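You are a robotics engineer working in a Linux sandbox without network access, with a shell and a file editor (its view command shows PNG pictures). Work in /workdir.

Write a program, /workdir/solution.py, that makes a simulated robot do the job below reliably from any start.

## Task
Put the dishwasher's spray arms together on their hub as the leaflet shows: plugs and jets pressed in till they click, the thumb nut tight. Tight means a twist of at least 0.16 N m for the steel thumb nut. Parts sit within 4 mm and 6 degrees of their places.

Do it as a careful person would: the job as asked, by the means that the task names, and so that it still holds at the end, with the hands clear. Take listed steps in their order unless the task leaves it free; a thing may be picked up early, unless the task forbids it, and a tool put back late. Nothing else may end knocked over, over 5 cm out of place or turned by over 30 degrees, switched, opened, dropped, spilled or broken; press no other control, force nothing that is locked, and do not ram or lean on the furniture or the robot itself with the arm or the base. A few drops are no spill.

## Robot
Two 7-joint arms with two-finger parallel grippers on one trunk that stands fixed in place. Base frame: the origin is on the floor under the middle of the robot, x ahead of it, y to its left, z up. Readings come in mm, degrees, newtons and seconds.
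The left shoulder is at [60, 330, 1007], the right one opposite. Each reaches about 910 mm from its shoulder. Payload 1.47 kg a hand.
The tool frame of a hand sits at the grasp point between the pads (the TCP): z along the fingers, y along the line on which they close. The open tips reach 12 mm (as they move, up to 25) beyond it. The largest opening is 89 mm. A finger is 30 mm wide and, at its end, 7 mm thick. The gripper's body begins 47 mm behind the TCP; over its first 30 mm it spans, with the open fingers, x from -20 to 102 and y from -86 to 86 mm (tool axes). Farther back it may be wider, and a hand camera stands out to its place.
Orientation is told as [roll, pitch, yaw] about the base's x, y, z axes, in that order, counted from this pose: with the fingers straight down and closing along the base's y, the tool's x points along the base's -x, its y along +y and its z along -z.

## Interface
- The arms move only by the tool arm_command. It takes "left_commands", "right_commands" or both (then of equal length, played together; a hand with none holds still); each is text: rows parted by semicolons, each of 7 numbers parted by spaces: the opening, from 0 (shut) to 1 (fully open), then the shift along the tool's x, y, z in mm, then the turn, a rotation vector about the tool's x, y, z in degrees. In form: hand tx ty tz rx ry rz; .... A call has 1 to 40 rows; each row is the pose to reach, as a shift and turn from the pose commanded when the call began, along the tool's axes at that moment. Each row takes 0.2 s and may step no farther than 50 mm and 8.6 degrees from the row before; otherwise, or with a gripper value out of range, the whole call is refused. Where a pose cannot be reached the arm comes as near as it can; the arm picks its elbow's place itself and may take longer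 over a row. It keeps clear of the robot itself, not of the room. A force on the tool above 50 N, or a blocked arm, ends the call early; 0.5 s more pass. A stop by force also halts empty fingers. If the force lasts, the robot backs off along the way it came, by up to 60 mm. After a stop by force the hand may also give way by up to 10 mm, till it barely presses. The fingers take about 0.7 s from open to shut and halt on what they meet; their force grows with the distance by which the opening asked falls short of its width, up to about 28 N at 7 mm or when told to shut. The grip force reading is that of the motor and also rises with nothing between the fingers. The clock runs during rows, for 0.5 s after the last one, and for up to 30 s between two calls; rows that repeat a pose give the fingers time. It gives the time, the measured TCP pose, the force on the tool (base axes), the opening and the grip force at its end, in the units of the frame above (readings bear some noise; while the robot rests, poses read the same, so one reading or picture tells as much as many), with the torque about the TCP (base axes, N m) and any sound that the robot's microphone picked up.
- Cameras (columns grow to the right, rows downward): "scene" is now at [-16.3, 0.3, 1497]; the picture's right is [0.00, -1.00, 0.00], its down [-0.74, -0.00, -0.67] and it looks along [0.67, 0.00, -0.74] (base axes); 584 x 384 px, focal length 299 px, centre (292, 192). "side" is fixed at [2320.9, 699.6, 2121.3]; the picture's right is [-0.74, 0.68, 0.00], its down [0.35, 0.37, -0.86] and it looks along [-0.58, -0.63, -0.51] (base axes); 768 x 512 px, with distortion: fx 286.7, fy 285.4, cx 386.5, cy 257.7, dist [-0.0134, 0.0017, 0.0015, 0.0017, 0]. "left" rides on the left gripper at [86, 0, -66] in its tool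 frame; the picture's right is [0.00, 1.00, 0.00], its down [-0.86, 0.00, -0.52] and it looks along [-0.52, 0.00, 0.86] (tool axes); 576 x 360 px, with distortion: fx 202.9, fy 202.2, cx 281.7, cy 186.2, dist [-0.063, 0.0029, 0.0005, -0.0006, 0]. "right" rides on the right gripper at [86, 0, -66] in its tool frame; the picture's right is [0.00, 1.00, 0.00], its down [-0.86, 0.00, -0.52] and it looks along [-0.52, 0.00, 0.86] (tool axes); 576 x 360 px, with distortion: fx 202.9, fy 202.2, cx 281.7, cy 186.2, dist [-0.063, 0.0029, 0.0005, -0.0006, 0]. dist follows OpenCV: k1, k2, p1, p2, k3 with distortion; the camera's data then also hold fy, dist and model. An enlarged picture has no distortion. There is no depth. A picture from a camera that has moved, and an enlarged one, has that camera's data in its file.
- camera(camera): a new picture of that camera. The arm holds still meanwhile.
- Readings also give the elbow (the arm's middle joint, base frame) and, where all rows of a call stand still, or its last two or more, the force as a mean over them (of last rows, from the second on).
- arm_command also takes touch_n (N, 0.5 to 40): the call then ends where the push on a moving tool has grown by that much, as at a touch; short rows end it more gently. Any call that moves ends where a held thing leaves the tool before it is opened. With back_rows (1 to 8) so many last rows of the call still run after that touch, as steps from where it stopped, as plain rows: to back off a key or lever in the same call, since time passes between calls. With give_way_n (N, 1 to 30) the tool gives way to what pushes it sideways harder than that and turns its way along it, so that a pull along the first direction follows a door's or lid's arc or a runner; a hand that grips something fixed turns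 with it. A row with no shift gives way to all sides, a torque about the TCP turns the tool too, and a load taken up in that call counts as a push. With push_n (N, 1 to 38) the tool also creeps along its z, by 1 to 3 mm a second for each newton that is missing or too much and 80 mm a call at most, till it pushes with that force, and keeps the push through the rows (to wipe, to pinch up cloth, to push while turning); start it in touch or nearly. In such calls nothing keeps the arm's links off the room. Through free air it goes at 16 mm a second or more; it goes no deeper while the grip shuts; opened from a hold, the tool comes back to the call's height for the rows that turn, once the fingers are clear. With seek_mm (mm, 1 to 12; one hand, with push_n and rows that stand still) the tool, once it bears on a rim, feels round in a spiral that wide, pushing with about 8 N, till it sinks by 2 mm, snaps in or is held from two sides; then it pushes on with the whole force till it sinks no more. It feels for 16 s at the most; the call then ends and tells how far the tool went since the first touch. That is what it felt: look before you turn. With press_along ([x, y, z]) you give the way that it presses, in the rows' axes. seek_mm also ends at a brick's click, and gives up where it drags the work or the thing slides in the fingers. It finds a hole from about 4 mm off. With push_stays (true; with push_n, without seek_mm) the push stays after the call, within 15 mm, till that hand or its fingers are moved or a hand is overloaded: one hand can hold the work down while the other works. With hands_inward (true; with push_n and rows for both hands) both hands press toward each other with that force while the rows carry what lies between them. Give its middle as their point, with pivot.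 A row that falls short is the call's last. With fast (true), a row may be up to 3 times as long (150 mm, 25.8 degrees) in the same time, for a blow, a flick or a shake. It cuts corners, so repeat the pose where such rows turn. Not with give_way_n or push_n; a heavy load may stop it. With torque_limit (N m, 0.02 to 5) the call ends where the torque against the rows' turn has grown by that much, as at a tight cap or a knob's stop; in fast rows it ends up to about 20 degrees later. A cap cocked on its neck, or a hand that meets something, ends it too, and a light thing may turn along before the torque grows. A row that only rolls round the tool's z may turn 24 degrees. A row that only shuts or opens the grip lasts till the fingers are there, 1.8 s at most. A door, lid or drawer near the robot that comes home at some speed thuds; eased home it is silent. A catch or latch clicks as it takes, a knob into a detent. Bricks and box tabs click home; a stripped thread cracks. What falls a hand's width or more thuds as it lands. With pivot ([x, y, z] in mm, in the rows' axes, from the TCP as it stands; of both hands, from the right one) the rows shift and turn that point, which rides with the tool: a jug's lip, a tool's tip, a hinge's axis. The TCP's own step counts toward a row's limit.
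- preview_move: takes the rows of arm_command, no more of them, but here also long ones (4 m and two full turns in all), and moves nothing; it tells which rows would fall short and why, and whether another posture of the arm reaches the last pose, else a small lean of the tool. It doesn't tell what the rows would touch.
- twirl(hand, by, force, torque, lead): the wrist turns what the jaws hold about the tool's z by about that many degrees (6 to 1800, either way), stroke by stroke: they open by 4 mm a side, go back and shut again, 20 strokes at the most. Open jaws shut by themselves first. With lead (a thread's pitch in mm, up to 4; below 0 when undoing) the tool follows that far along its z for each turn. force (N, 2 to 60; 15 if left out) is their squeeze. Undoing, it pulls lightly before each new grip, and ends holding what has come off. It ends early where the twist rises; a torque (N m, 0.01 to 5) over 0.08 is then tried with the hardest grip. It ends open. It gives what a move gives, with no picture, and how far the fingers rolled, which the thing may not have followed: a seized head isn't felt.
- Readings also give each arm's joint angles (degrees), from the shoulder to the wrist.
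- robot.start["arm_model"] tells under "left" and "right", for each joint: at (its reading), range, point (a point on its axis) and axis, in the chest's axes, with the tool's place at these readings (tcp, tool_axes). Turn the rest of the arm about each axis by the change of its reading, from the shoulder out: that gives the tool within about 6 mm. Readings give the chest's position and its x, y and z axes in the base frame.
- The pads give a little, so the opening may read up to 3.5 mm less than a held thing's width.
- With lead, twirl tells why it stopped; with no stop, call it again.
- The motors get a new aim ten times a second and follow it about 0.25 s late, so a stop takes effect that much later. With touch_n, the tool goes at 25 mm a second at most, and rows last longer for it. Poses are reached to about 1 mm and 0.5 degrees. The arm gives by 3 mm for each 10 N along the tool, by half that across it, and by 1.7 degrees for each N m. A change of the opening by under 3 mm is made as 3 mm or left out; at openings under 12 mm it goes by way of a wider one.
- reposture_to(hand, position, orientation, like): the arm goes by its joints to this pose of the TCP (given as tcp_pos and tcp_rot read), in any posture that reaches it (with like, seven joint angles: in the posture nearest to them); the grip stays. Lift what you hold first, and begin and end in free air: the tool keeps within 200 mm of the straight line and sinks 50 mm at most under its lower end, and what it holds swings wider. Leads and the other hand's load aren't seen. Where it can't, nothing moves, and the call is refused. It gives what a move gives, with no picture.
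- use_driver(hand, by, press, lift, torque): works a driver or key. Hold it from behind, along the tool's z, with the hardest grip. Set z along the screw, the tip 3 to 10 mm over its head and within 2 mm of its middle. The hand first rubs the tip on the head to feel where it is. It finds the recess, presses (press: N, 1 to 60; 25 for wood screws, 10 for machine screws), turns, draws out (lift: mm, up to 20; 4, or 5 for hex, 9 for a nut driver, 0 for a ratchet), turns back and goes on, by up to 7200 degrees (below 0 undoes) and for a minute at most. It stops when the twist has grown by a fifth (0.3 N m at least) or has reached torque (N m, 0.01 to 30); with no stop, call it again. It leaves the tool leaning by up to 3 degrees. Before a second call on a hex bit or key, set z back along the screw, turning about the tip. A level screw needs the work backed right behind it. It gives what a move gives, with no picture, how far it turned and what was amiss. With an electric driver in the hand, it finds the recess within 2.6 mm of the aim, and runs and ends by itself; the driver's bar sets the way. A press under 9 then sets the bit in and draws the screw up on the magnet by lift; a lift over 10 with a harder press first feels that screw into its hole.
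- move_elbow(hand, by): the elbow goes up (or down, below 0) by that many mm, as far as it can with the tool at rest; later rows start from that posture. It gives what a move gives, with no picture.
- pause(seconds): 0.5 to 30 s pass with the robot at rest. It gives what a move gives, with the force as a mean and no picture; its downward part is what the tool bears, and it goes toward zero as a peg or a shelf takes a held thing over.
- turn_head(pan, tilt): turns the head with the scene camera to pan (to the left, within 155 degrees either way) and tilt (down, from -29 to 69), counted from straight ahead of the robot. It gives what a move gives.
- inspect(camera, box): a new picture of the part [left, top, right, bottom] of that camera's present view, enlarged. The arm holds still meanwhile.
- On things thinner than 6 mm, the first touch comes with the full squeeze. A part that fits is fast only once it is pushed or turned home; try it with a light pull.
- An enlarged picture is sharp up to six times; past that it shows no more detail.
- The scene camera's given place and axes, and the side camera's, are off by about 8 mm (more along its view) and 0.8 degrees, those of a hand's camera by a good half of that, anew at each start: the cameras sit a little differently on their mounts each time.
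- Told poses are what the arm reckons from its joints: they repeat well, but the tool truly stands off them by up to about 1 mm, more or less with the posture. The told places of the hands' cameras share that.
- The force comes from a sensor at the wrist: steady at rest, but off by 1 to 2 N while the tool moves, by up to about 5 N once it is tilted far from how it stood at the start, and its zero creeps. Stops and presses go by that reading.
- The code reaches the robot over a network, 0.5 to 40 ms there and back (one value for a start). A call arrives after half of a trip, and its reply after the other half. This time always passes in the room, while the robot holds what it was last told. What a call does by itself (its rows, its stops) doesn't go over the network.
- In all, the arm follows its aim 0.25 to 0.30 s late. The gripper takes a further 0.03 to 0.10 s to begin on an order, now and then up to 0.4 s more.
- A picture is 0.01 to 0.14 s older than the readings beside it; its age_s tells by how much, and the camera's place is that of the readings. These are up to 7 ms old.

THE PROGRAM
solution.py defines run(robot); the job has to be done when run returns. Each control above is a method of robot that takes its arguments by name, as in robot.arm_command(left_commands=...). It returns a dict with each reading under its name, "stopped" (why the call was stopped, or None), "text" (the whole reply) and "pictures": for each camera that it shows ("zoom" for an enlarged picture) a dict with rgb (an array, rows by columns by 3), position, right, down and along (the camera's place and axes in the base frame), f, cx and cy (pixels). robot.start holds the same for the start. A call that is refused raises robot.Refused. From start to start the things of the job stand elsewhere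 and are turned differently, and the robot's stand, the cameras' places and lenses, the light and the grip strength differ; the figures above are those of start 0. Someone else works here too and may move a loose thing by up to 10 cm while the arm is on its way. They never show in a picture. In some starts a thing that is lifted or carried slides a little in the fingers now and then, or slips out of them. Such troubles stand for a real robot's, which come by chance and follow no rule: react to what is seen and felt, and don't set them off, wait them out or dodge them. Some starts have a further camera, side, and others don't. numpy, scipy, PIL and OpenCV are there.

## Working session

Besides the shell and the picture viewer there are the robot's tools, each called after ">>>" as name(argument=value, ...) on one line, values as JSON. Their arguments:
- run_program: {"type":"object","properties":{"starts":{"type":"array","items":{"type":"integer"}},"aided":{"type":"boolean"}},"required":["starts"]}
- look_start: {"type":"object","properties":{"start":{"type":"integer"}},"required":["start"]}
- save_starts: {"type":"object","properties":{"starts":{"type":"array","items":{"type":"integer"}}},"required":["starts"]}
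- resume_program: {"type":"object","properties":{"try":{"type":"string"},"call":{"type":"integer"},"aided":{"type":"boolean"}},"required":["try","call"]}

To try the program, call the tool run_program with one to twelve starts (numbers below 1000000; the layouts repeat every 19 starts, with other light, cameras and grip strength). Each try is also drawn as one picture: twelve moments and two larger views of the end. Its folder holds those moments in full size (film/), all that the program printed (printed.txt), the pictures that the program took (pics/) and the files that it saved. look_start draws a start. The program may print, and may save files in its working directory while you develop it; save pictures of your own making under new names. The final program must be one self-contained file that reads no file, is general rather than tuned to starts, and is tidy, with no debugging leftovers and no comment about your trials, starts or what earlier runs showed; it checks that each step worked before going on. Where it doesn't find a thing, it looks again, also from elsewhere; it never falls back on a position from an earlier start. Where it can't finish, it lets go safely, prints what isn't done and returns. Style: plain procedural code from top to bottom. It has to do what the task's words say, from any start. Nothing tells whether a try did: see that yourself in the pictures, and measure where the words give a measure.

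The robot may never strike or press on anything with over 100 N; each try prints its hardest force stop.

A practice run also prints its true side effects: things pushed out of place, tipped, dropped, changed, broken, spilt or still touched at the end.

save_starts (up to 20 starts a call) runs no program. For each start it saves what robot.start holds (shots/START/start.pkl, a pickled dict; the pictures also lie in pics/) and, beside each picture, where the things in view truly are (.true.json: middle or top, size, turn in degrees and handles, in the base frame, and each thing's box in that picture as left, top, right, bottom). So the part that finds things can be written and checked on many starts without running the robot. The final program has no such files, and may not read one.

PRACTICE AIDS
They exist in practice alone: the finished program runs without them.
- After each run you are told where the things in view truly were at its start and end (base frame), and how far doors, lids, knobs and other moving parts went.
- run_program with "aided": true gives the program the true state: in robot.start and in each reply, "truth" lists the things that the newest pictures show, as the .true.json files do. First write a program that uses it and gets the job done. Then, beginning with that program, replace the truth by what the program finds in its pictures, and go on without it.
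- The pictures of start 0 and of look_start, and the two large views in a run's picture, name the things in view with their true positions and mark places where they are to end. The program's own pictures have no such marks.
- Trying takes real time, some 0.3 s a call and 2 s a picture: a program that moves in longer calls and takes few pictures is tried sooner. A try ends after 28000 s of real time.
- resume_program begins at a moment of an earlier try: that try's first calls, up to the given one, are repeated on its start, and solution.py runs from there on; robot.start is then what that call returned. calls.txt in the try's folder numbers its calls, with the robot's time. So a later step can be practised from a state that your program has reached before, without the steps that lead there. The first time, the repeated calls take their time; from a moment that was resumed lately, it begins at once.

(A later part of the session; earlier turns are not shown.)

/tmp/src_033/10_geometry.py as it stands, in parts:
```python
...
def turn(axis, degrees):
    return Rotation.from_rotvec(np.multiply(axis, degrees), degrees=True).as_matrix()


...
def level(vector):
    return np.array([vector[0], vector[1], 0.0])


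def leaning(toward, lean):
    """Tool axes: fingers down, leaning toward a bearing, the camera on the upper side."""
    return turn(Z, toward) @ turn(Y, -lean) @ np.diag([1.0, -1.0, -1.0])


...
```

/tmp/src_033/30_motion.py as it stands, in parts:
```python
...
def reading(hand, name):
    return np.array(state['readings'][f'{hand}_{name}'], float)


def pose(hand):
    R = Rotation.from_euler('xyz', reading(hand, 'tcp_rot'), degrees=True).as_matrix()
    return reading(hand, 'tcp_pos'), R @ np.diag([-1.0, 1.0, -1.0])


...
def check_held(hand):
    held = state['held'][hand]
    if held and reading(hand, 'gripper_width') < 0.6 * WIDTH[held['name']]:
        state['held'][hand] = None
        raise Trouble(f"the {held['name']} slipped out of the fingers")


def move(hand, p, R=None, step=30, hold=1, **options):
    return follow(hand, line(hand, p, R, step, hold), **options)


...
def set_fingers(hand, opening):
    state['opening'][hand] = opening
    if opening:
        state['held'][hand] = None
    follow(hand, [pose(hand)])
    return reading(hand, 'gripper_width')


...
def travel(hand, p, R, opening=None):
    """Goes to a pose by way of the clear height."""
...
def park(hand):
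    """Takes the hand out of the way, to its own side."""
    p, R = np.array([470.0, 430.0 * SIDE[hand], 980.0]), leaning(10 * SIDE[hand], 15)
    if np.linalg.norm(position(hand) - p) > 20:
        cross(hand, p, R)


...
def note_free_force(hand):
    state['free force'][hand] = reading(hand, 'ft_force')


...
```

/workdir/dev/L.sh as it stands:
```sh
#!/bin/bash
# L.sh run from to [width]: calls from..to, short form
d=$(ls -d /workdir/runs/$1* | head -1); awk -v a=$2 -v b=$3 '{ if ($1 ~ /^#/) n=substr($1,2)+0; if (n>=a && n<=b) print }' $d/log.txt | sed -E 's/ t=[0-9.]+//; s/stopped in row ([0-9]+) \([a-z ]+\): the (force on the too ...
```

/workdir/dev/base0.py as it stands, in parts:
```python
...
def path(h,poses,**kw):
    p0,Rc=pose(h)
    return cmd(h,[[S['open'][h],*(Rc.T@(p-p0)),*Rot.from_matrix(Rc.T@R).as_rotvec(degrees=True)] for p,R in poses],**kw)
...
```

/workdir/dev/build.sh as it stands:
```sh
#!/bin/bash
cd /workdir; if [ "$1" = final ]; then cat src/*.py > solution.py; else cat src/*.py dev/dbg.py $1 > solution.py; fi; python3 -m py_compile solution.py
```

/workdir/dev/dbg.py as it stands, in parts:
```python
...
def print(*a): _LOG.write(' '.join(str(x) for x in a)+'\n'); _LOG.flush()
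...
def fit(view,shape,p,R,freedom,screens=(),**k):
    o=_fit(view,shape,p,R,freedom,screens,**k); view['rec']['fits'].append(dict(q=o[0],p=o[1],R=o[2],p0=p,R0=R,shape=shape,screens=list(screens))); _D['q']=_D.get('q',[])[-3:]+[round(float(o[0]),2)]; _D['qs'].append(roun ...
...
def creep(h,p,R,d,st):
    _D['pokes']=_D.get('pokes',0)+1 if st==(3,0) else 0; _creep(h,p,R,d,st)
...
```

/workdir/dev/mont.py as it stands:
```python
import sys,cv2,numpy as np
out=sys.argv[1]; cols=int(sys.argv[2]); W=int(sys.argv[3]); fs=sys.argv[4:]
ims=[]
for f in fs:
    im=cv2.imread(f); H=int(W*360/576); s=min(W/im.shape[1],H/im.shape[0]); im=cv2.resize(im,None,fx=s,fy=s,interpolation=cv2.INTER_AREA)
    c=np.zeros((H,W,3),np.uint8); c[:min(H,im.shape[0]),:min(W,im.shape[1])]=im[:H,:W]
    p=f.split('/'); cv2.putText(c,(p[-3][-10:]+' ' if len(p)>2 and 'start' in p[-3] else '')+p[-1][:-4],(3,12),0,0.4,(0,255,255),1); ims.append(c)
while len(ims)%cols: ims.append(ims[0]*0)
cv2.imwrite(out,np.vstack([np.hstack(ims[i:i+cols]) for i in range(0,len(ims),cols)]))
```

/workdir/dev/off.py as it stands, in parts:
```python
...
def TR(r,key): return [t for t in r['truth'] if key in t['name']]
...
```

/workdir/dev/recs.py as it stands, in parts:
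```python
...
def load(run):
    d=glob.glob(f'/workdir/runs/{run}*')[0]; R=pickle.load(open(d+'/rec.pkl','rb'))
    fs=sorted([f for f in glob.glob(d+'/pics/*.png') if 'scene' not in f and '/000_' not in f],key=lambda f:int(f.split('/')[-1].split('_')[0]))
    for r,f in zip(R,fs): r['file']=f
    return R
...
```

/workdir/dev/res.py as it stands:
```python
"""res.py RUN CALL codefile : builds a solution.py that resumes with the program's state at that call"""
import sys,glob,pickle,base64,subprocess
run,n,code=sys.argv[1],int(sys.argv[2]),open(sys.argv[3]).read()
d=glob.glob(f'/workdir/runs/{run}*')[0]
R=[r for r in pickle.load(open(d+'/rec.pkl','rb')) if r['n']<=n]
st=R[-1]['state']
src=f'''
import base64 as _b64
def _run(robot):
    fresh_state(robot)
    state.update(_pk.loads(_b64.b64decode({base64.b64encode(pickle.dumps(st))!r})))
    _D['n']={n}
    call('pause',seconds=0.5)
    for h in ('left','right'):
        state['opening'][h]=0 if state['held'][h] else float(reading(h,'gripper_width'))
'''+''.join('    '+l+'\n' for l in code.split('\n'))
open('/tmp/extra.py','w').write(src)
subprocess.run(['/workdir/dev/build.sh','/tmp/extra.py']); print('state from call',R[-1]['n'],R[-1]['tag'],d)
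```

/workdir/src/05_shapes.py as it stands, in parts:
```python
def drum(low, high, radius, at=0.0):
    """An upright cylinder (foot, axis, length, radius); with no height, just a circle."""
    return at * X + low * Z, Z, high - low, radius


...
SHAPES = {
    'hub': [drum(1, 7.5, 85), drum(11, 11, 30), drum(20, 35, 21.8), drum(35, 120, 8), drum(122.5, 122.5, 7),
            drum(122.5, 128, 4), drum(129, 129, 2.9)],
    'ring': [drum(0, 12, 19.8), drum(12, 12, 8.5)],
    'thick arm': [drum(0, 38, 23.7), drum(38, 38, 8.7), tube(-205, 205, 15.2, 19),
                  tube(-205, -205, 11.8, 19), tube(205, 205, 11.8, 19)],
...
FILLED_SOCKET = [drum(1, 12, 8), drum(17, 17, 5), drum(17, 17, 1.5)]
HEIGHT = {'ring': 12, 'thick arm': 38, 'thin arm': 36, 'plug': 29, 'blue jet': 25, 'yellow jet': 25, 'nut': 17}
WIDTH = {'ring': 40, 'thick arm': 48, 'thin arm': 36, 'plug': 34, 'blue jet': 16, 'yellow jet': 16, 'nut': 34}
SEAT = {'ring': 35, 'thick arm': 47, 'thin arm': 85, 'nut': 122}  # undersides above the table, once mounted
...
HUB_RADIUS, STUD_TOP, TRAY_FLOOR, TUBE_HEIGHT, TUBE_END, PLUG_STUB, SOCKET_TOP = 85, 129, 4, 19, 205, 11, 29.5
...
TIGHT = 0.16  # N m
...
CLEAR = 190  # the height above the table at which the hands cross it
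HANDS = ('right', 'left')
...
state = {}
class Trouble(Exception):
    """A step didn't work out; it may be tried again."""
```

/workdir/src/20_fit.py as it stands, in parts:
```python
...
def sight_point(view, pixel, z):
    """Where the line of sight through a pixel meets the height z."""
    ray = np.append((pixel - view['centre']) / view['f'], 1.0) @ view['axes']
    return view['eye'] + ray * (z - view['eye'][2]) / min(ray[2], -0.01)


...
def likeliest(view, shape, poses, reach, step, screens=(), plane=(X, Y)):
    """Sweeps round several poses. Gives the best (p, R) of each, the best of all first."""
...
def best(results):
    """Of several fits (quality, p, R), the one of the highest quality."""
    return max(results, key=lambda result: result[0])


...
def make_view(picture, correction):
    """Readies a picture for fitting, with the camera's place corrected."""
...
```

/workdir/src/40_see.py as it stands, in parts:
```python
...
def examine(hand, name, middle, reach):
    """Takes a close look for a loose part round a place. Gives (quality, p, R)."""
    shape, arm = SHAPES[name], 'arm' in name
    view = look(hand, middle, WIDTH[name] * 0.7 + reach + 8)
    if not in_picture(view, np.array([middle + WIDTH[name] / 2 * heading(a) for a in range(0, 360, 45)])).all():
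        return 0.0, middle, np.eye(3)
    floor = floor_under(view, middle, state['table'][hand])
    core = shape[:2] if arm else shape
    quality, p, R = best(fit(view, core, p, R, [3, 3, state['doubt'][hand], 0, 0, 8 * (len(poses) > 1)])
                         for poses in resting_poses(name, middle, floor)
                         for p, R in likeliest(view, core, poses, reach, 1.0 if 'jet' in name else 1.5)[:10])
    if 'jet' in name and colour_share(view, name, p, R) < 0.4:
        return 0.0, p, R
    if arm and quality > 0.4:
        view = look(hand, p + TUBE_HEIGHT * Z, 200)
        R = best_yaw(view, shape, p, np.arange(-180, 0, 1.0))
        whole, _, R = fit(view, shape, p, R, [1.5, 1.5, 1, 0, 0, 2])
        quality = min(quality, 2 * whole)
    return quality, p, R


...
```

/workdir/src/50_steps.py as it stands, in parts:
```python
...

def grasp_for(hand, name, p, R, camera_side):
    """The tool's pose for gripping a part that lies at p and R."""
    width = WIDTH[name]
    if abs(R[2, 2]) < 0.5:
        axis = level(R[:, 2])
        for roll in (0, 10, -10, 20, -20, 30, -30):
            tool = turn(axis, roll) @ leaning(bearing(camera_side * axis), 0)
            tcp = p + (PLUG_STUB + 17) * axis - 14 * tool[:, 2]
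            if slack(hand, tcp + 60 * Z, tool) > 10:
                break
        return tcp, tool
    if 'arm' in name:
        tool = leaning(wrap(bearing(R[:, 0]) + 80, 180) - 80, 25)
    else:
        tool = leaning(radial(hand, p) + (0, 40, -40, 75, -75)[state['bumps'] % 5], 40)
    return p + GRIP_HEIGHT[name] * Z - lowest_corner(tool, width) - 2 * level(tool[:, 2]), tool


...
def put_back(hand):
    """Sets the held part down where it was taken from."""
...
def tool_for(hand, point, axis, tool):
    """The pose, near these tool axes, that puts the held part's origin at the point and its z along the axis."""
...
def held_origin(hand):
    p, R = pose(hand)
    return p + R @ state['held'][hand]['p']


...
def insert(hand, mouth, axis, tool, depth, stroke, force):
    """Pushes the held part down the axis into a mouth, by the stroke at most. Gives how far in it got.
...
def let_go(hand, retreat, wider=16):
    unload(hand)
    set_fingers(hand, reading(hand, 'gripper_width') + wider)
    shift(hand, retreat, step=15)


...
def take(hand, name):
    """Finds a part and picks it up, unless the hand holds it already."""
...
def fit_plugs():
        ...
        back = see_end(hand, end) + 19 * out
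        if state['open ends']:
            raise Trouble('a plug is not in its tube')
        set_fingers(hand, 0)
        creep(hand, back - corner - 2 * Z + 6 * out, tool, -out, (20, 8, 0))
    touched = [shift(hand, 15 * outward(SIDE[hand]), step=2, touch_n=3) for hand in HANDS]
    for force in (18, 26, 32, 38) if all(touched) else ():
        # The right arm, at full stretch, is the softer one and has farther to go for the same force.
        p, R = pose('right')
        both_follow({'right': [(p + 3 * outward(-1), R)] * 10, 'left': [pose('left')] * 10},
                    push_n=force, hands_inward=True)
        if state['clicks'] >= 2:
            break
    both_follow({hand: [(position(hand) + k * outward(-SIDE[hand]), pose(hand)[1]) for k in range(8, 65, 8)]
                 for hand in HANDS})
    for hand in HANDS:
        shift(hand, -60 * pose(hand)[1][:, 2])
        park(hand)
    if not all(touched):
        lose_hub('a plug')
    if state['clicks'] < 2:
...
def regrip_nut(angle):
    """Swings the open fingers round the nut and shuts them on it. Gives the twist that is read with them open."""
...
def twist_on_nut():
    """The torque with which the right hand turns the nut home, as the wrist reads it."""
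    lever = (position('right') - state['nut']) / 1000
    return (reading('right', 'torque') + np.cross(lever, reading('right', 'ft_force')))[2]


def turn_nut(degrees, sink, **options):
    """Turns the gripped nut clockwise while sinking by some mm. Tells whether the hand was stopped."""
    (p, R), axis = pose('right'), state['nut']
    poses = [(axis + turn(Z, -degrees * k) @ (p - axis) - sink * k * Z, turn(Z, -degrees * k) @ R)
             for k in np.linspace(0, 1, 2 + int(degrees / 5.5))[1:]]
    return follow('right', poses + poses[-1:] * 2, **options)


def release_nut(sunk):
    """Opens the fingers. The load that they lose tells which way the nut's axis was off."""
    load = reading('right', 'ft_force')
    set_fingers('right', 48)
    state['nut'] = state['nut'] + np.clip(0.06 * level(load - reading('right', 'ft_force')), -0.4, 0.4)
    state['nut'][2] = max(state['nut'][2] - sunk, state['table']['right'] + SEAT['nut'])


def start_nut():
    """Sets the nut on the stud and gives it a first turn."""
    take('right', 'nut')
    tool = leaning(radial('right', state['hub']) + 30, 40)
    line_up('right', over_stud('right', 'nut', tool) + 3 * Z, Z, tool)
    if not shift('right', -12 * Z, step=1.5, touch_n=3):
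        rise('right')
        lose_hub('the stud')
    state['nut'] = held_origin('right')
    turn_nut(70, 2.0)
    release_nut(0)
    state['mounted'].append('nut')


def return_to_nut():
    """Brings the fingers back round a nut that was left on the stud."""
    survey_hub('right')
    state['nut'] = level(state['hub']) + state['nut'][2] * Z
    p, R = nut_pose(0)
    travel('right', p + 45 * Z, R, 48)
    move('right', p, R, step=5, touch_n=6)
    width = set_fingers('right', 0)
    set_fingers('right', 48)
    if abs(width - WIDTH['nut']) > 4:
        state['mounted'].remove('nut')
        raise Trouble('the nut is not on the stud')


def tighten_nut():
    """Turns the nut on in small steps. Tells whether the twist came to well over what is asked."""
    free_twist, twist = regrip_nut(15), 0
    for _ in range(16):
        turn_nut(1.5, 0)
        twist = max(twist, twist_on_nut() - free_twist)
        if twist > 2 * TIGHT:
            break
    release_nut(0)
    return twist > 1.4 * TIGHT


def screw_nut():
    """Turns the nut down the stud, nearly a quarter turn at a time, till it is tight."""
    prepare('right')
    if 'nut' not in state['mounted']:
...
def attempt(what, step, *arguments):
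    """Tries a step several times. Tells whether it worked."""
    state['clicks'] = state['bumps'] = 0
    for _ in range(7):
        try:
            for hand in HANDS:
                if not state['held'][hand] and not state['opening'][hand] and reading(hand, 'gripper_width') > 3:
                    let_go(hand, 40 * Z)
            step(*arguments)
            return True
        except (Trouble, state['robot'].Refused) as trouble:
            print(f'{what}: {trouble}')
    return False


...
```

```bash
cd /workdir && grep -n "^==" runs/040_start608006/log.txt | tail -3; T=1 dev/L.sh 040_start608006 490 528 150 | grep -v "^>" | sed -E 's/ r p=/ /; s/ r=[^F]*F=/ F=/'; grep -iE "slip|nut:" runs/040_start912010/log.txt | cut -c1-200
```

```text
1019:== lining the arms up # 1039 cpu 23
1054:== clearing the hands # 1076 cpu 25
1057:== end # 1078 cpu 25
  #490 741.7 75.6 900.2 F=-4.3 2.6 1.2 T=-0.39 -0.18 -0.26 w=33.3 
  #491 739.6 77.8 900.1 F=-1.8 1.7 -0.1 T=-0.05 -0.07 -0.11 w=33.3 STOP10 torque grew
  #492 739.7 77.7 900.3 F=-0.5 0.8 -0.4 T=-0.05 -0.08 -0.1 w=47.5 
  #493 739.6 76.6 899.6 F=-1.2 1.6 0.3 T=-0.19 -0.11 -0.21 w=47.5 
  #494 739.9 76.2 899.6 F=-0.4 1 0.1 T=-0.17 -0.11 -0.2 w=34.0 
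  #495 739.8 76.3 899.6 F=-0.7 1.5 0.3 T=-0.17 -0.1 -0.15 w=34.0 
  #496 739.8 76.4 899.6 F=-0.6 1.4 0.3 T=-0.18 -0.08 -0.16 w=34.0 
  #497 739.7 76.5 899.6 F=-0.6 1.4 0.4 T=-0.2 -0.1 -0.2 w=34.0 
  #498 739.6 76.6 899.6 F=-0.5 1.5 0.4 T=-0.19 -0.07 -0.19 w=34.0 
  #499 739.5 76.7 899.6 F=-0.8 1.3 0 T=-0.15 -0.11 -0.16 w=34.0 
  #500 739.5 76.8 899.6 F=-0.6 1.1 0 T=-0.14 -0.08 -0.14 w=34.0 
  #501 739.4 76.9 899.6 F=-0.9 1.4 0.2 T=-0.18 -0.11 -0.19 w=34.0 
  #502 739.3 77 899.6 F=-1.1 1.1 -0.1 T=-0.13 -0.15 -0.16 w=34.0 
  #503 739.3 77 899.6 F=-0.8 1.2 -0.2 T=-0.13 -0.11 -0.14 w=34.0 
  #504 739.3 77.1 899.4 F=-0.6 1 -0.2 T=-0.1 -0.09 -0.12 w=34.0 
  #505 739.2 77.1 899.4 F=-0.8 1.1 -0.1 T=-0.13 -0.12 -0.15 w=34.0 
  #506 739.2 77.3 899.4 F=-0.6 0.6 -0.2 T=-0.09 -0.09 -0.09 w=34.0 
  #507 739.1 77.4 899.4 F=-0.7 0.5 0.1 T=-0.1 -0.07 -0.1 w=34.0 
  #508 739.1 77.5 899.4 F=-0.4 0.6 -0.5 T=-0.05 -0.07 -0.06 w=34.0 
  #509 739 77.6 899.4 F=-0.6 0.7 -0.2 T=-0.08 -0.09 -0.08 w=34.0 
  #510 738.9 77.8 899.4 F=-0.3 0.3 0.3 T=-0.04 -0.04 -0.06 w=34.0 
  #511 738.8 77.8 899.3 F=-0.5 0.7 -0.3 T=-0.04 -0.07 -0.08 w=48.5 
  #512 741.9 74.5 900.3 F=-1.5 2.9 0.9 T=-0.39 -0.16 -0.24 w=48.5 
  #513 741.6 74.6 899.8 F=-1.3 2.8 0.6 T=-0.34 -0.12 -0.23 w=33.7 
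  #514 738.5 77.5 899.8 F=-0.1 0.6 0.1 T=-0.03 -0.07 -0.08 w=33.7 STOP10 torque grew
  #515 738.6 77.4 899.8 F=-0.3 0.5 -0.5 T=-0.02 -0.07 -0.06 w=47.9 
  #516 739.6 76.6 899.7 F=-1.1 2.2 0.4 T=-0.25 -0.1 -0.23 w=47.9 
  #517 739.8 76.1 899.3 F=-0.3 1.3 0.2 T=-0.21 -0.1 -0.2 w=32.7 
  #518 739.7 76.2 899.3 F=-0.1 1 0.6 T=-0.19 -0.05 -0.15 w=32.7 
  #519 739.6 76.3 899.3 F=-0.5 1.6 0.3 T=-0.16 -0.08 -0.14 w=32.7 
  #520 739.6 76.4 899.3 F=-0.8 1.8 0.2 T=-0.19 -0.11 -0.18 w=32.7 
  #521 739.5 76.5 899.3 F=-0.5 1.7 0.1 T=-0.19 -0.1 -0.18 w=32.7 
  #522 739.4 76.6 899.3 F=-0.9 1.1 -0.3 T=-0.14 -0.11 -0.14 w=32.7 
  #523 739.4 76.7 899.3 F=-1.1 1 -3 T=-0.09 -0.12 -0.14 w=32.7 
  #524 739.3 76.8 899.3 F=-1.9 0.8 -3.7 T=-0.19 -0.09 -0.17 w=32.7 
  #525 739.2 76.9 899.3 F=-2.3 0.5 -4.4 T=-0.16 -0.12 -0.13 w=32.7 
  #526 739.1 77 899.3 F=-2.1 0 -4.4 T=-0.14 -0.07 -0.12 w=32.7 
  #527 738.9 77.2 899 F=-2.4 0.1 -4.5 T=-0.13 -0.09 -0.14 w=32.7 
  #528 738.8 77.2 899 F=-2 0.6 -4.4 T=-0.32 -0.02 -0.09 w=32.7 
```

```bash
cd /workdir && cat > dev/tw.py <<'EOF'
import glob,re,sys
import numpy as np
for run in sys.argv[1].split(','):
  for d in sorted(glob.glob(f'runs/{run}*')):
    L=open(d+'/log.txt').read().splitlines()
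    a=[k for k,l in enumerate(L) if l.startswith('== the thumb')]; b=[k for k,l in enumerate(L) if l.startswith(('== lining','== clearing','== end'))]
    if not a: continue
    R=[]
    for l in L[a[0]:b[0]]:
        m=re.match(r'\s+#(\d+) t=\S+ r p=(\S+) (\S+) (\S+) r=.* F=(\S+) (\S+) (\S+) T=(\S+) (\S+) (\S+) w=(\S+)',l)
        if m: R.append(([float(x) for x in m.groups()],'torque grew' in l))
    stops=[];free=[];fin=[]
    for i in range(2,len(R)-1):
        v,s=R[i]; n=R[i+1][0]
        if 30<v[10]<37 and n[10]>44 and 880<v[3]<910:
            (stops if s else fin if 30<R[i-1][0][10]<37 and 30<R[i-2][0][10]<37 else free).append(round(v[9]-n[9],2))
    print(d[5:],'free max',max(free[1:] or [0]),'stops',stops[-4:],max(stops[:-1] or [0]),'final',fin[-3:],max(fin[:-1] or [0]))
EOF
python3 dev/tw.py 035,036,040
```

```text
035_start201 free max 0.45 stops [-0.28] 0 final [0.02] 0
035_start202 free max 0.05 stops [-0.23] 0 final [0.06, 0.34] 0.06
035_start203 free max 0.05 stops [-0.27] 0 final [0.04, 0.4] 0.04
035_start204 free max 0.05 stops [-0.22] 0 final [0.06, 0.36] 0.06
035_start205 free max 0.39 stops [-0.26] 0 final [0.06] 0
035_start206 free max 0.07 stops [-0.26] 0 final [0.0, 0.36] 0.0
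035_start207 free max 0.4 stops [-0.1] 0 final [0.03] 0
035_start208 free max 0.08 stops [-0.24] 0 final [0.05, 0.34] 0.05
035_start209 free max 0.04 stops [-0.16] 0 final [0.04, 0.34] 0.04
035_start210 free max 0.54 stops [-0.09] 0 final [0.02] 0
035_start211 free max 0.02 stops [-0.02] 0 final [0.04, 0.37] 0.04
035_start212 free max 0.1 stops [-0.22] 0 final [0.06, 0.51] 0.06
036_start301 free max 0.34 stops [-0.08] 0 final [0.0] 0
036_start302 free max 0.02 stops [-0.26] 0 final [0.05, 0.34] 0.05
036_start303 free max 0.07 stops [-0.21] 0 final [0.02, 0.47] 0.02
036_start304 free max 0.05 stops [-0.24] 0 final [-0.03, 0.3] -0.03
036_start305 free max 0.06 stops [-0.18] 0 final [0.0, 0.48] 0.0
036_start306 free max 0.08 stops [-0.3] 0 final [0.07, 0.29] 0.07
036_start307 free max 0.03 stops [-0.26] 0 final [0.02, 0.38] 0.02
036_start308 free max 0.05 stops [-0.01] 0 final [-0.06, 0.48] -0.06
036_start309 free max 0.37 stops [-0.24] 0 final [-0.03] 0
036_start310 free max 0.07 stops [-0.09] 0 final [0.06, 0.39] 0.06
036_start311 free max 0.09 stops [-0.16] 0 final [0.03, 0.53] 0.03
036_start312 free max 0.04 stops [-0.24] 0 final [0.05, 0.46] 0.05
040_start608006 free max 0 stops [-0.03, -0.02, -0.02, -0.08] 0.01 final [-0.01, 0.02, 0.2] 0.03
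040_start912010 free max 0.04 stops [-0.2] 0 final [-0.02, 0.28] -0.02
```

```bash
cd /workdir && cat > dev/t_under.py <<'EOF'
import sys,json,pickle,glob
import numpy as np
from PIL import Image
exec(''.join(open(f).read() for f in sorted(glob.glob('/workdir/src/*.py'))))
np.set_printoptions(suppress=True,precision=2)
st=pickle.load(open('runs/040_start912010/rec.pkl','rb'))[-1]['state']
def V(k):
    j=json.load(open(f'runs/039_start912010/pics/{k}_zoom.json')); j['rgb']=np.array(Image.open(f'runs/039_start912010/pics/{k}_zoom.png').convert('RGB')); return make_view(j,st['correction']['right'])
t=st['table']['right']+4
for k in ('545','550','553'):
    v=V(k); p=sight_point(v,np.array(v['rgb'].shape[1::-1])/2,t+8); p[2]=t
    q,p,R=best(fit(v,SHAPES['nut'],a,b,[3,3,1,0,0,0]) for a,b in likeliest(v,SHAPES['nut'],[(p,np.eye(3))],14,1.5))
    print(k,'as upright',round(q,2),p)
    for name,z,rs in(('boss',17,np.arange(9,12.1,.5)),('hole',17,np.arange(3,5.1,.5)),('rim',8,np.arange(15,17.6,.5))):
        print('  ',name,[(float(r),round(float(fit(v,[drum(z,z,r)],p,R,[1.5,1.5,.01,0,0,0],span=1.5)[0]),2)) for r in rs])
EOF
python3 dev/t_under.py; python3 - <<'EOF'
from PIL import Image
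M=Image.new('RGB',(1152,360))
for i,k in enumerate(('550','867')): M.paste(Image.open(f'/workdir/runs/039_start912010/pics/{k}_zoom.png').convert('RGB').resize((576,360)),(576*i,0))
M.save('/tmp/m.png')
EOF
```

```text
545 as upright 0.48 [ 587.68 -311.28  742.35]
   boss [(9.0, 0.29), (9.5, 0.35), (10.0, 0.39), (10.5, 0.83), (11.0, 0.59), (11.5, 0.46), (12.0, 0.27)]
   hole [(3.0, 0.47), (3.5, 0.45), (4.0, 0.59), (4.5, 0.64), (5.0, 0.34)]
   rim [(15.0, 0.38), (15.5, 0.34), (16.0, 0.34), (16.5, 0.29), (17.0, 0.39), (17.5, 0.44)]
550 as upright 0.53 [ 588.88 -313.72  742.32]
   boss [(9.0, 0.33), (9.5, 0.36), (10.0, 0.4), (10.5, 0.69), (11.0, 0.52), (11.5, 0.29), (12.0, 0.27)]
   hole [(3.0, 0.36), (3.5, 0.45), (4.0, 0.61), (4.5, 0.4), (5.0, 0.34)]
   rim [(15.0, 0.26), (15.5, 0.3), (16.0, 0.4), (16.5, 0.45), (17.0, 0.6), (17.5, 0.55)]
553 as upright 0.49 [ 588.87 -313.7   741.74]
   boss [(9.0, 0.3), (9.5, 0.33), (10.0, 0.35), (10.5, 0.68), (11.0, 0.56), (11.5, 0.37), (12.0, 0.37)]
   hole [(3.0, 0.29), (3.5, 0.61), (4.0, 0.45), (4.5, 0.36), (5.0, 0.3)]
   rim [(15.0, 0.38), (15.5, 0.35), (16.0, 0.39), (16.5, 0.43), (17.0, 0.57), (17.5, 0.56)]
```

View /tmp/m.png

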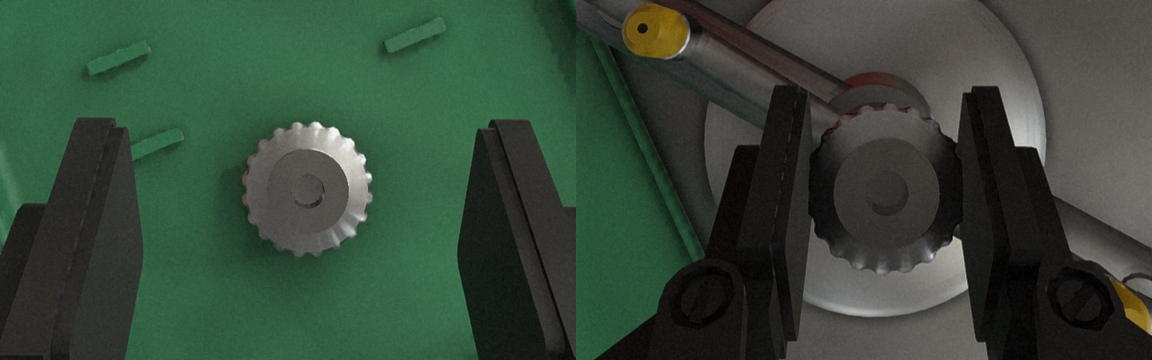

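```bash
cd /workdir && sed -n 1,30p dev/t_nut.py | cut -c1-220; cat dev/recs.py | cut -c1-220
```

```text
import sys,time; sys.path.insert(0,'/workdir/dev')
exec(open('/workdir/dev/off.py').read().split("if __name__")[0])
import os,copy
runs=[os.path.basename(d) for d in sorted(glob.glob('/workdir/runs/0*')) if os.path.basename(d)[:3] in ('027','028','029','033')]
data=[]
for run in runs:
    for i,r in enumerate(load(run)):
        if r['tag'] in('examine','see_held') and r['fits']:
            sh=r['fits'][0]['shape']
            if len(sh)==2 and abs(sh[0][3]-16.8)<.01:
                v=V(r); v['tone']=v['tone']; data.append((run,i,r,v))
print(len(data))
for spec in sys.argv[1:]:
    SHAPES['nut']=eval(spec); res={}
    for run,i,r,v in data:
        state.clear(); state.update(copy.deepcopy(r['state'])); look=lambda *a,**k:v; pose=lambda h:r['pose']
        f=max(r['fits'],key=lambda x:x['q']); mid=middle_of('nut',f['p'],f['R']); T=TR(r,'nut')
        real=bool(T) and np.linalg.norm(mid-T[0]['centre'])<15
        if r['tag']=='examine': q,p,Q=examine('right','nut',mid,14)
        else:
            Qs=[]; _f=fit
            def fit(*a,**k): o=_f(*a,**k); Qs.append(o); return o
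            try: see_held('right')
            except Trouble: pass
            fit=_f; q,p,Q=Qs[-1]
        e=middle_of('nut',p,Q)-T[0]['centre'] if real else np.zeros(3)
        res.setdefault((r['tag'],real),[]).append([q,*e]); v['fields'].clear()
    print(spec)
    for k,a in sorted(res.items()):
        a=np.array(a); print('   ',k,len(a),'q',a[:,0].min().round(2),a[:,0].mean().round(2),a[:,0].max().round(2),'err',a[:,1:].mean(0),a[:,1:].std(0))
import pickle,glob,numpy as np,cv2,os
def load(run):
    d=glob.glob(f'/workdir/runs/{run}*')[0]; R=pickle.load(open(d+'/rec.pkl','rb'))
    fs=sorted([f for f in glob.glob(d+'/pics/*.png') if 'scene' not in f and '/000_' not in f],key=lambda f:int(f.split('/')[-1].split('_')[0]))
    for r,f in zip(R,fs): r['file']=f
    return R
if __name__=='__main__':
    import sys,re
    R=load(sys.argv[1]); seen={}; fs=[]
    for r in R:
        seen[r['tag']]=seen.get(r['tag'],0)+1
        if any(re.fullmatch(p,f"{r['tag']}#{seen[r['tag']]}") for p in sys.argv[4:]): fs.append(r['file'])
    os.system(f"python3 /workdir/dev/mont.py /tmp/a.png {sys.argv[2]} {sys.argv[3]} "+' '.join(fs))
```

```bash
cd /workdir && cat > dev/t_flip.py <<'EOF'
import sys,time,json; sys.path.insert(0,'/workdir/dev')
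exec(open('/workdir/dev/off.py').read().split("if __name__")[0])
import os,copy
from PIL import Image
runs=[os.path.basename(d) for d in sorted(glob.glob('/workdir/runs/0*')) if os.path.basename(d)[:3] in ('034','035','036')]
data=[]
for run in runs:
    for r in load(run):
        if r['tag']=='examine' and r['fits'] and len(r['fits'][0]['shape'])==2 and abs(r['fits'][0]['shape'][0][3]-16.6)<.01:
            f=max(r['fits'],key=lambda x:x['q']); T=TR(r,'nut')
            if T and np.linalg.norm(f['p']+8*Z-T[0]['centre'])<15: data.append(('up',V(r),f['p']))
st=pickle.load(open('runs/040_start912010/rec.pkl','rb'))[-1]['state']
for k in ('545','550','553'):
    j=json.load(open(f'runs/039_start912010/pics/{k}_zoom.json')); j['rgb']=np.array(Image.open(f'runs/039_start912010/pics/{k}_zoom.png').convert('RGB'))
    data.append(('down',make_view(j,st['correction']['right']),np.array([588.8,-313.5,st['table']['right']+4])))
FL=turn(Y,180)
for spec in sys.argv[1:]:
    S=eval(spec); out={'up':[],'down':[]}
    for kind,v,p0 in data:
        a=best(fit(v,S,p,R,[3,3,1,0,0,0]) for p,R in likeliest(v,S,[(p0,np.eye(3))],9,1.5))
        b=best(fit(v,S,p,R,[3,3,1,0,0,0]) for p,R in likeliest(v,S,[(p0+17*Z,FL)],9,1.5))
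        out[kind].append([a[0],b[0],a[0]-b[0],np.linalg.norm((a[1]-p0)[:2]) if kind=='up' else np.linalg.norm((b[1]-p0)[:2])]); v['fields'].clear()
    u=np.array(out['up']); print(spec,len(u)); print('  upright: min',u.min(0).round(2).tolist(),'mean',u.mean(0).round(2).tolist(),'max',u.max(0).round(2).tolist()); print('  flipped',np.round(out['down'],2).tolist())
EOF
python3 dev/t_flip.py "[drum(0,14,16.6),drum(17,17,15.95),drum(0,0,10.5),drum(0,0,4)]" "[drum(8,15,16.8),drum(17,17,15.95),drum(0,0,10.5),drum(0,0,4)]" "[drum(10,15,16.8),drum(17,17,15.95),drum(0,0,10.5),drum(0,0,3.8)]"
```

```text
Traceback (most recent call last):
  File "/workdir/dev/t_flip.py", line 12, in <module>
    st=pickle.load(open('runs/040_start912010/rec.pkl','rb'))[-1]['state']
       ^^^^^^
NameError: name 'pickle' is not defined. Did you forget to import 'pickle'?
```

```bash
cd /workdir && sed -i 's/^import os,copy/import os,copy,pickle/' dev/t_flip.py && python3 dev/t_flip.py "[drum(0,14,16.6),drum(17,17,15.95),drum(0,0,10.5),drum(0,0,4)]" "[drum(8,15,16.8),drum(17,17,15.95),drum(0,0,10.5),drum(0,0,4)]" "[drum(10,15,16.8),drum(17,17,15.95),drum(0,0,10.5),drum(0,0,3.8)]"
```

```text
[drum(0,14,16.6),drum(17,17,15.95),drum(0,0,10.5),drum(0,0,4)] 111
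  upright: min [0.45, 0.27, 0.03, 0.0] mean [0.59, 0.39, 0.2, 0.04] max [0.72, 0.47, 0.37, 0.88]
  flipped [[0.48, 0.42, 0.06, 1.58], [0.53, 0.52, 0.01, 0.45], [0.49, 0.51, -0.02, 0.74]]
[drum(8,15,16.8),drum(17,17,15.95),drum(0,0,10.5),drum(0,0,4)] 111
  upright: min [0.46, 0.31, -0.08, 0.0] mean [0.55, 0.44, 0.11, 0.24] max [0.68, 0.56, 0.34, 0.86]
  flipped [[0.52, 0.61, -0.09, 1.56], [0.49, 0.58, -0.1, 0.59], [0.5, 0.6, -0.1, 0.77]]
[drum(10,15,16.8),drum(17,17,15.95),drum(0,0,10.5),drum(0,0,3.8)] 111
  upright: min [0.46, 0.3, -0.08, 0.01] mean [0.54, 0.44, 0.1, 0.26] max [0.65, 0.59, 0.31, 0.84]
  flipped [[0.5, 0.53, -0.03, 1.57], [0.49, 0.58, -0.08, 0.67], [0.5, 0.58, -0.08, 1.16]]
```

```bash
cd /workdir && cat > dev/t_flip2.py <<'EOF'
import sys,time,json; sys.path.insert(0,'/workdir/dev')
exec(open('/workdir/dev/off.py').read().split("if __name__")[0])
import os,copy,pickle
from PIL import Image
runs=[os.path.basename(d) for d in sorted(glob.glob('/workdir/runs/0*')) if os.path.basename(d)[:3] in ('033','034','035','036')]
U=[drum(17,17,10.5),drum(17,17,3.9)]
def test(v,p,R):
    poses=[(p+k*R[:,2],R) for k in (-4,0,4)]
    return best(fit(v,U,q,Q,[1.5,1.5,2,0,0,0],frame=R,span=1.0) for q,Q in likeliest(v,U,poses,3,0.7,plane=R.T[:2]))[0]
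out={}
for run in runs:
    for r in load(run):
        if r['tag'] in('see_held','examine') and r['fits'] and len(r['fits'][0]['shape'])==2 and abs(r['fits'][0]['shape'][0][3]-16.6)<.01:
            f=max(r['fits'],key=lambda x:x['q']); T=TR(r,'nut')
            if T and np.linalg.norm(f['p']+8*Z-T[0]['centre'])<15: out.setdefault(r['tag'],[]).append(test(V(r),f['p'],f['R']))
for k,a in out.items(): print(k,len(a),np.round(np.sort(a)[[0,len(a)//2,-5,-4,-3,-2,-1]],2).tolist())
st=pickle.load(open('runs/040_start912010/rec.pkl','rb'))[-1]['state']
for k in ('545','550','553','558','571','779','808','838','867'):
    j=json.load(open(f'runs/039_start912010/pics/{k}_zoom.json')); j['rgb']=np.array(Image.open(f'runs/039_start912010/pics/{k}_zoom.png').convert('RGB'))
    v=make_view(j,st['correction']['right']); c=np.array(v['rgb'].shape[1::-1])/2
    p=sight_point(v,c,st['table']['right']+12 if k<'555' else v['eye'][2]-118)-8*Z
    q,p,R=best(fit(v,SHAPES['nut'],a,b,[3,3,2,0,0,0]) for a,b in likeliest(v,SHAPES['nut'],[(p+d*Z,np.eye(3)) for d in ((0,) if k<'555' else (-6,0,6))],14,1.5))
    print(k,round(q,2),round(v['eye'][2]-p[2]),round(test(v,p,R),2))
EOF
python3 dev/t_flip2.py
```

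```text
examine 111 [0.05, 0.11, 0.18, 0.18, 0.18, 0.19, 0.2]
see_held 68 [0.12, 0.17, 0.2, 0.2, 0.21, 0.21, 0.21]
545 0.47 373 0.75
550 0.53 227 0.61
553 0.53 178 0.64
558 0.32 126 0.4
571 0.41 127 0.33
779 0.64 135 0.65
808 0.59 135 0.65
838 0.53 135 0.66
867 0.55 135 0.63
```

```bash
cd /workdir && cat > /tmp/e.py <<'EOF'
import re
def sub(f,a,b):
    s=open('src/'+f).read(); assert s.count(a)==1,(f,a,s.count(a)); open('src/'+f,'w').write(s.replace(a,b))
sub('05_shapes.py',"HEIGHT = {'ring'","NUT_UNDERSIDE = [drum(17, 17, 10.5), drum(17, 17, 3.9)]  # boss and thread, seen when it lies upside down\nHEIGHT = {'ring'")
sub('40_see.py',"""    if arm and quality > 0.4:
""","""    if name == 'nut' and quality > 0.3:
        boss, _, _ = best(fit(view, NUT_UNDERSIDE, q, Q, [1.5, 1.5, 2, 0, 0, 0], span=1.0) for q, Q in
                          likeliest(view, NUT_UNDERSIDE, [(p + up * Z, R) for up in (-4, 0, 4)], 3, 0.7))
        quality, state['nut upturned'] = max(quality, boss), boss > 0.38
    if arm and quality > 0.4:
""")
sub('50_steps.py','''    """Opens the fingers. The load that they lose tells which way the nut's axis was off."""
    load = reading('right', 'ft_force')
''','''    """Opens the fingers and gives the twist that they lose. The load that they lose tells how the axis was off."""
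    load, twist = reading('right', 'ft_force'), twist_on_nut()
''')
sub('50_steps.py','''    state['nut'][2] = max(state['nut'][2] - sunk, state['table']['right'] + SEAT['nut'])


def start_nut():
    """Sets the nut on the stud and gives it a first turn."""
    take('right', 'nut')
''','''    state['nut'][2] = max(state['nut'][2] - sunk, state['table']['right'] + SEAT['nut'])
    return twist - twist_on_nut()


def turn_nut_over():
    """Passes an upturned nut to the left hand, which takes it by its other face and sets it in the arms' tray."""
    spot = level(state['taken at']['left'][0]) + (state['table']['left'] + TRAY_FLOOR) * Z
    p, R = state['taken at']['left'] = grasp_for('left', 'nut', spot, np.eye(3))
    held = {'name': 'nut', 'p': (spot - p) @ R, 'R': R.T}
    meeting = np.array([560.0, 30.0, state['table']['right'] + CLEAR])
    travel('right', *tool_for('right', meeting, -Y, leaning(-90, -50)))
    tool = turn(X, -90) @ leaning(0, 40)
    grip = held_origin('right') - HEIGHT['nut'] * Y - tool @ held['p']
    travel('left', grip + 130 * Y, tool, WIDTH['nut'] + 14)
    creep('left', grip, tool, -Y, (45, 25))
    for hand in HANDS:
        note_free_force(hand)
    if move('left', grip, tool, step=4, touch_n=5) or abs(set_fingers('left', 0) - WIDTH['nut']) > 4:
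        let_go('left', 100 * Y)
        check_held('right')
        raise Trouble('the left hand did not get hold of the nut')
    state['held']['left'] = held
    let_go('right', -100 * Y)
    put_back('left')


def start_nut():
    """Sets the nut on the stud and gives it a first turn."""
    if state['held']['left']:
        put_back('left')
        park('left')
    take('right', 'nut')
    if state['nut upturned']:
        turn_nut_over()
        raise Trouble('the nut lay upside down')
''')
sub('50_steps.py','''    """Turns the nut on in small steps. Tells whether the twist came to well over what is asked."""
    free_twist, twist = regrip_nut(15), 0
    for _ in range(16):
        turn_nut(1.5, 0)
        twist = max(twist, twist_on_nut() - free_twist)
        if twist > 2 * TIGHT:
            break
    release_nut(0)
    return twist > 1.4 * TIGHT
''','''    """Turns the nut on in small steps. Tells whether the twist came to well over what is asked.

    The wrist's zero shifts as it turns, so what counts is the twist that goes when the fingers open."""
    for _ in range(3):
        free_twist = regrip_nut(15)
        for _ in range(16):
            turn_nut(1.5, 0)
            if twist_on_nut() - free_twist > 2 * TIGHT:
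                break
        twist = release_nut(0)
        if not 0.6 * TIGHT < twist < 1.5 * TIGHT:
            break
    return twist > 1.3 * TIGHT
''')
sub('50_steps.py','''        p, R = pose('right')
        state['held']['right'] = {'name': 'nut', 'p': (state['nut'] + 20 * Z - p) @ R, 'R': R.T}
        state['mounted'].remove('nut')
''','''        p, R = pose('right')
        state['held']['right'] = {'name': 'nut', 'p': (state['nut'] + 20 * Z - p) @ R, 'R': R.T}
        state['mounted'].remove('nut')
        put_back('right')
''')
sub('50_steps.py',"    for _ in range(7):\n        try:","    for _ in range(9):\n        try:")
EOF
python3 /tmp/e.py && dev/build.sh && python3 dev/lint.py && python3 - <<'EOF'
import pickle
R=pickle.load(open('/workdir/runs/040_start912010/rec.pkl','rb'))
for r in R[-32:]: print(r['n'],r['tag'],r['up'][:3],r['state']['held']['right'] and r['state']['held']['right']['name'],r['state']['mounted'][-1:],r['state']['hub'].round())
EOF
```

```text
Traceback (most recent call last):
  File "/tmp/e.py", line 4, in <module>
    sub('05_shapes.py',"HEIGHT = {'ring'","NUT_UNDERSIDE = [drum(17, 17, 10.5), drum(17, 17, 3.9)]  # boss and thread, seen when it lies upside down\nHEIGHT = {'ring'")
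    ~~~^^^^^^^^^^^^^^^^^^^^^^^^^^^^^^^^^^^^^^^^^^^^^^^^^^^^^^^^^^^^^^^^^^^^^^^^^^^^^^^^^^^^^^^^^^^^^^^^^^^^^^^^^^^^^^^^^^^^^^^^^^^^^^^^^^^^^^^^^^^^^^^^^^^^^^^^^^^^^^^^^
  File "/tmp/e.py", line 3, in sub
    s=open('src/'+f).read(); assert s.count(a)==1,(f,a,s.count(a)); open('src/'+f,'w').write(s.replace(a,b))
                                    ^^^^^^^^^^^^^
AssertionError: ('05_shapes.py', "HEIGHT = {'ring'", 2)
```

```bash
cd /workdir && python3 - <<'EOF'
s=open('/tmp/e.py').read()
s=s.replace('''sub('05_shapes.py',"HEIGHT = {'ring'","NUT_UNDERSIDE''','''sub('05_shapes.py',"\\nHEIGHT = {'ring'","\\nNUT_UNDERSIDE''')
open('/tmp/e.py','w').write(s)
EOF
python3 /tmp/e.py && dev/build.sh && python3 dev/lint.py && python3 - <<'EOF'
import pickle
R=pickle.load(open('/workdir/runs/040_start912010/rec.pkl','rb'))
for r in R[-26:-10]: print(r['n'],r['tag'],r['up'][:3],r['state']['held']['right'] and r['state']['held']['right']['name'],r['state']['mounted'][-1:],r['state']['hub'].round())
EOF
```

```text
unused top: {'run'}
long: [] lines 1434
400 see_socket ['g', 'start_jet', 'fit_jet'] yellow jet ['thin arm'] [749.  92. 740.]
403 see_held ['g', 'line_up', 'insert'] yellow jet ['thin arm'] [749.  92. 740.]
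411 see_socket ['g', 'press_jet', 'fit_jet'] None ['thin arm'] [749.  92. 740.]
422 lookouts ['search', 'take', 'start_jet'] None ['thin arm'] [749.  92. 740.]
423 examine ['g', 'search', 'take'] None ['thin arm'] [749.  92. 740.]
427 examine ['g', 'pick_up', 'take'] None ['thin arm'] [749.  92. 740.]
430 examine ['g', 'pick_up', 'take'] None ['thin arm'] [749.  92. 740.]
435 see_held ['g', 'pick_up', 'take'] yellow jet ['thin arm'] [749.  92. 740.]
440 see_socket ['g', 'start_jet', 'fit_jet'] yellow jet ['thin arm'] [749.  92. 740.]
443 see_held ['g', 'line_up', 'insert'] yellow jet ['thin arm'] [749.  92. 740.]
451 see_socket ['g', 'press_jet', 'fit_jet'] None ['thin arm'] [749.  92. 740.]
459 see_socket ['g', 'press_jet', 'fit_jet'] None ['thin arm'] [749.  92. 740.]
470 lookouts ['search', 'take', 'start_nut'] None ['thin arm'] [749.  92. 740.]
471 examine ['g', 'search', 'take'] None ['thin arm'] [749.  92. 740.]
475 examine ['g', 'pick_up', 'take'] None ['thin arm'] [749.  92. 740.]
478 examine ['g', 'pick_up', 'take'] None ['thin arm'] [749.  92. 740.]
```

```bash
cd /workdir && cat > /tmp/c.py <<'EOF'
_D['n']=494
attempt('the thumb nut', screw_nut)
attempt('lining the arms up', square_arms)
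attempt('clearing the hands', clear_hands)
EOF
python3 dev/res.py 040_start912010 470 /tmp/c.py
```

```text
state from call 470 lookouts /workdir/runs/040_start912010
```

>>> resume_program(try="039_start912010", call=494, aided=true)

```text
start 912010: the program ran to its end; ended at 590 s after 16 calls; force stops 0; side effects: sa nut is still touched; picture: runs/041_start912010/film.png
truly, at the start (base frame, mm): spray arm hub middle [774.0, 89.0, 805.0], turned -83.0 degrees; bearing ring middle [554.0, -294.0, 750.0], turned 24.0 degrees; thick wash arm middle [607.0, 103.0, 763.0], turned -90.0 degrees; thin rinse arm middle [537.0, 104.0, 762.0], turned -90.0 degrees; end plug middle [611.0, -271.0, 761.0], turned 24.0 degrees; end plug middle [640.0, -334.0, 761.0], turned -156.0 degrees; blue rinse jet middle [669.0, -244.0, 758.0], turned 24.0 degrees; blue rinse jet middle [748.0, -285.0, 758.0], turned 24.0 degrees; yellow rinse jet middle [697.0, -308.0, 758.0], turned 24.0 degrees; yellow rinse jet middle [719.0, -222.0, 758.0], turned 24.0 degrees; steel thumb nut middle [584.0, -362.0, 753.0], turned 24.0 degrees; jet tray middle [656.0, -289.0, 747.0], turned -66.0 degrees; spray arm tray middle [573.0, 104.0, 747.0], turned -90.0 degrees
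truly, at the end (base frame, mm): spray arm hub middle [749.0, 91.0, 805.0], turned -83.0 degrees; bearing ring middle [750.0, 91.0, 781.0], turned 49.0 degrees; thick wash arm middle [749.0, 91.0, 806.0], turned -57.0 degrees; thin rinse arm middle [749.0, 90.0, 843.0], turned -59.0 degrees; end plug middle [634.0, 266.0, 806.0], turned -147.0 degrees; end plug middle [864.0, -83.0, 806.0], turned 33.0 degrees; blue rinse jet middle [836.0, -56.0, 859.0], turned 35.0 degrees; blue rinse jet middle [663.0, 237.0, 859.0], turned 64.0 degrees; yellow rinse jet middle [790.0, 22.0, 859.0], turned 46.0 degrees; yellow rinse jet middle [709.0, 159.0, 859.0], turned 51.0 degrees; steel thumb nut middle [587.0, -316.0, 778.0], turned -22.0 degrees; jet tray middle [656.0, -288.0, 747.0], turned -66.0 degrees; spray arm tray middle [573.0, 104.0, 747.0], turned -90.0 degrees
```

```bash
cd /workdir && cut -c1-260 runs/041_start912010/log.txt | grep -vE '^  File|^    |\^\^' | tail -22; grep -B3 "Error" runs/041_start912010/log.txt | cut -c1-200
```

```text
== the thumb nut # 494 cpu 1
  #495 t=578.0 r p=569.5 -200 1009.3 r=0.3 33 -179.8 F=-0.1 0 0.1 T=0 -0.04 0.02 w=0.0 j=17 -9 -1 133 -21 26 32 reposture_to 
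  #496 t=578.9 r p=570.5 -200.2 1010.6 r=-0.5 33 179.8 F=-0.2 0 -0.2 T=0.01 -0.06 0.01 w=88.8 j=17 -9 -2 132 -20 26 31  
> 1 examine right nut 14 q=[0.47, 0.72, 0.68, 0.76] [ 587.9 -311.3  750.8] z=[0. 0. 1.] yaw=0.0 err=[ 0.9  3.7 -2.2] tyaw=-22.0 tilt=180
  #499 t=581.0 r p=582.5 -311.8 928.3 r=-0.3 40.1 -178 F=-0.1 -0.6 0 T=0.06 -0.02 0.04 w=88.8 j=-23 -2 29 145 21 -4 -18 reposture_to 
  #500 t=582.4 r p=582 -311 859.9 r=0 40 -178.1 F=-0.2 -0.3 -0.1 T=0.03 -0.04 0.03 w=88.8 j=-0 10 3 147 4 -17 -3 reposture_to 
  #501 t=583.3 r p=582.9 -312.2 859.9 r=0 39.9 -178.1 F=-0.4 0 0 T=0.01 -0.06 0.01 w=51.6 j=-1 10 4 147 3 -17 -3  
> 2 examine right nut 14 q=[0.53, 0.59, 0.61, 0.53] [ 588.8 -313.5  750.8] z=[0. 0. 1.] yaw=0.0 err=[ 1.8  1.5 -2.2] tyaw=-22.0 tilt=180
  #503 t=584.6 r p=583.3 -313.6 810.9 r=0 40 -178.1 F=-0.2 -0.1 0.1 T=0.01 -0.04 0.02 w=51.6 j=1 20 1 146 0 -26 -0  
> 3 examine right nut 6 q=[0.53, 0.6, 0.59, 0.52] [ 588.3 -313.8  750.6] z=[0. 0. 1.] yaw=0.0 err=[ 1.3  1.2 -2.4] tyaw=-22.0 tilt=180
  #505 t=585.6 r p=582.7 -313.5 796.9 r=0 39.9 -178.1 F=0 -0.1 0.1 T=0.01 -0.02 0.03 w=43.5 j=1 23 1 146 0 -28 -0  
  #506 t=587.5 r p=582.8 -314.4 774.7 r=0 39.9 -178.1 F=-0.1 0 0 T=-0.01 -0.03 0.02 w=43.5 j=1 27 1 145 -0 -32 -0  
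  #507 t=588.5 r p=582.9 -314.4 775 r=0 40 -178.1 F=0 -0.2 0.4 T=0.02 -0.09 0.04 w=33.6 j=1 27 1 145 -0 -32 -0  
  #508 t=590.2 r p=583.1 -314.7 800.1 r=0 39.9 -178.1 F=-0.1 -0.1 -1 T=0.02 -0.04 0.02 w=33.6 j=1 22 1 146 -0 -28 -0  
> 4 see_held right q=[0.6, 0.57, 0.48] nut mid=[-11.8  -0.   23.4] pitch=41.0 err=[ 2.   1.5 -3.4] tyaw=-22.0 tilt=180
Traceback (most recent call last):
TypeError: grasp_for() missing 1 required positional argument: 'camera_side'

== end # 509 cpu 1
  File "solution.py", line 1273, in turn_nut_over
    p, R = state['taken at']['left'] = grasp_for('left', 'nut', spot, np.eye(3))
                                       ~~~~~~~~~^^^^^^^^^^^^^^^^^^^^^^^^^^^^^^^^
TypeError: grasp_for() missing 1 required positional argument: 'camera_side'
```

```bash
cd /workdir && sed -i 's/^def grasp_for(hand, name, p, R, camera_side):/def grasp_for(hand, name, p, R, camera_side=1):/' src/50_steps.py && python3 dev/res.py 040_start912010 470 /tmp/c.py
```

```text
state from call 470 lookouts /workdir/runs/040_start912010
```

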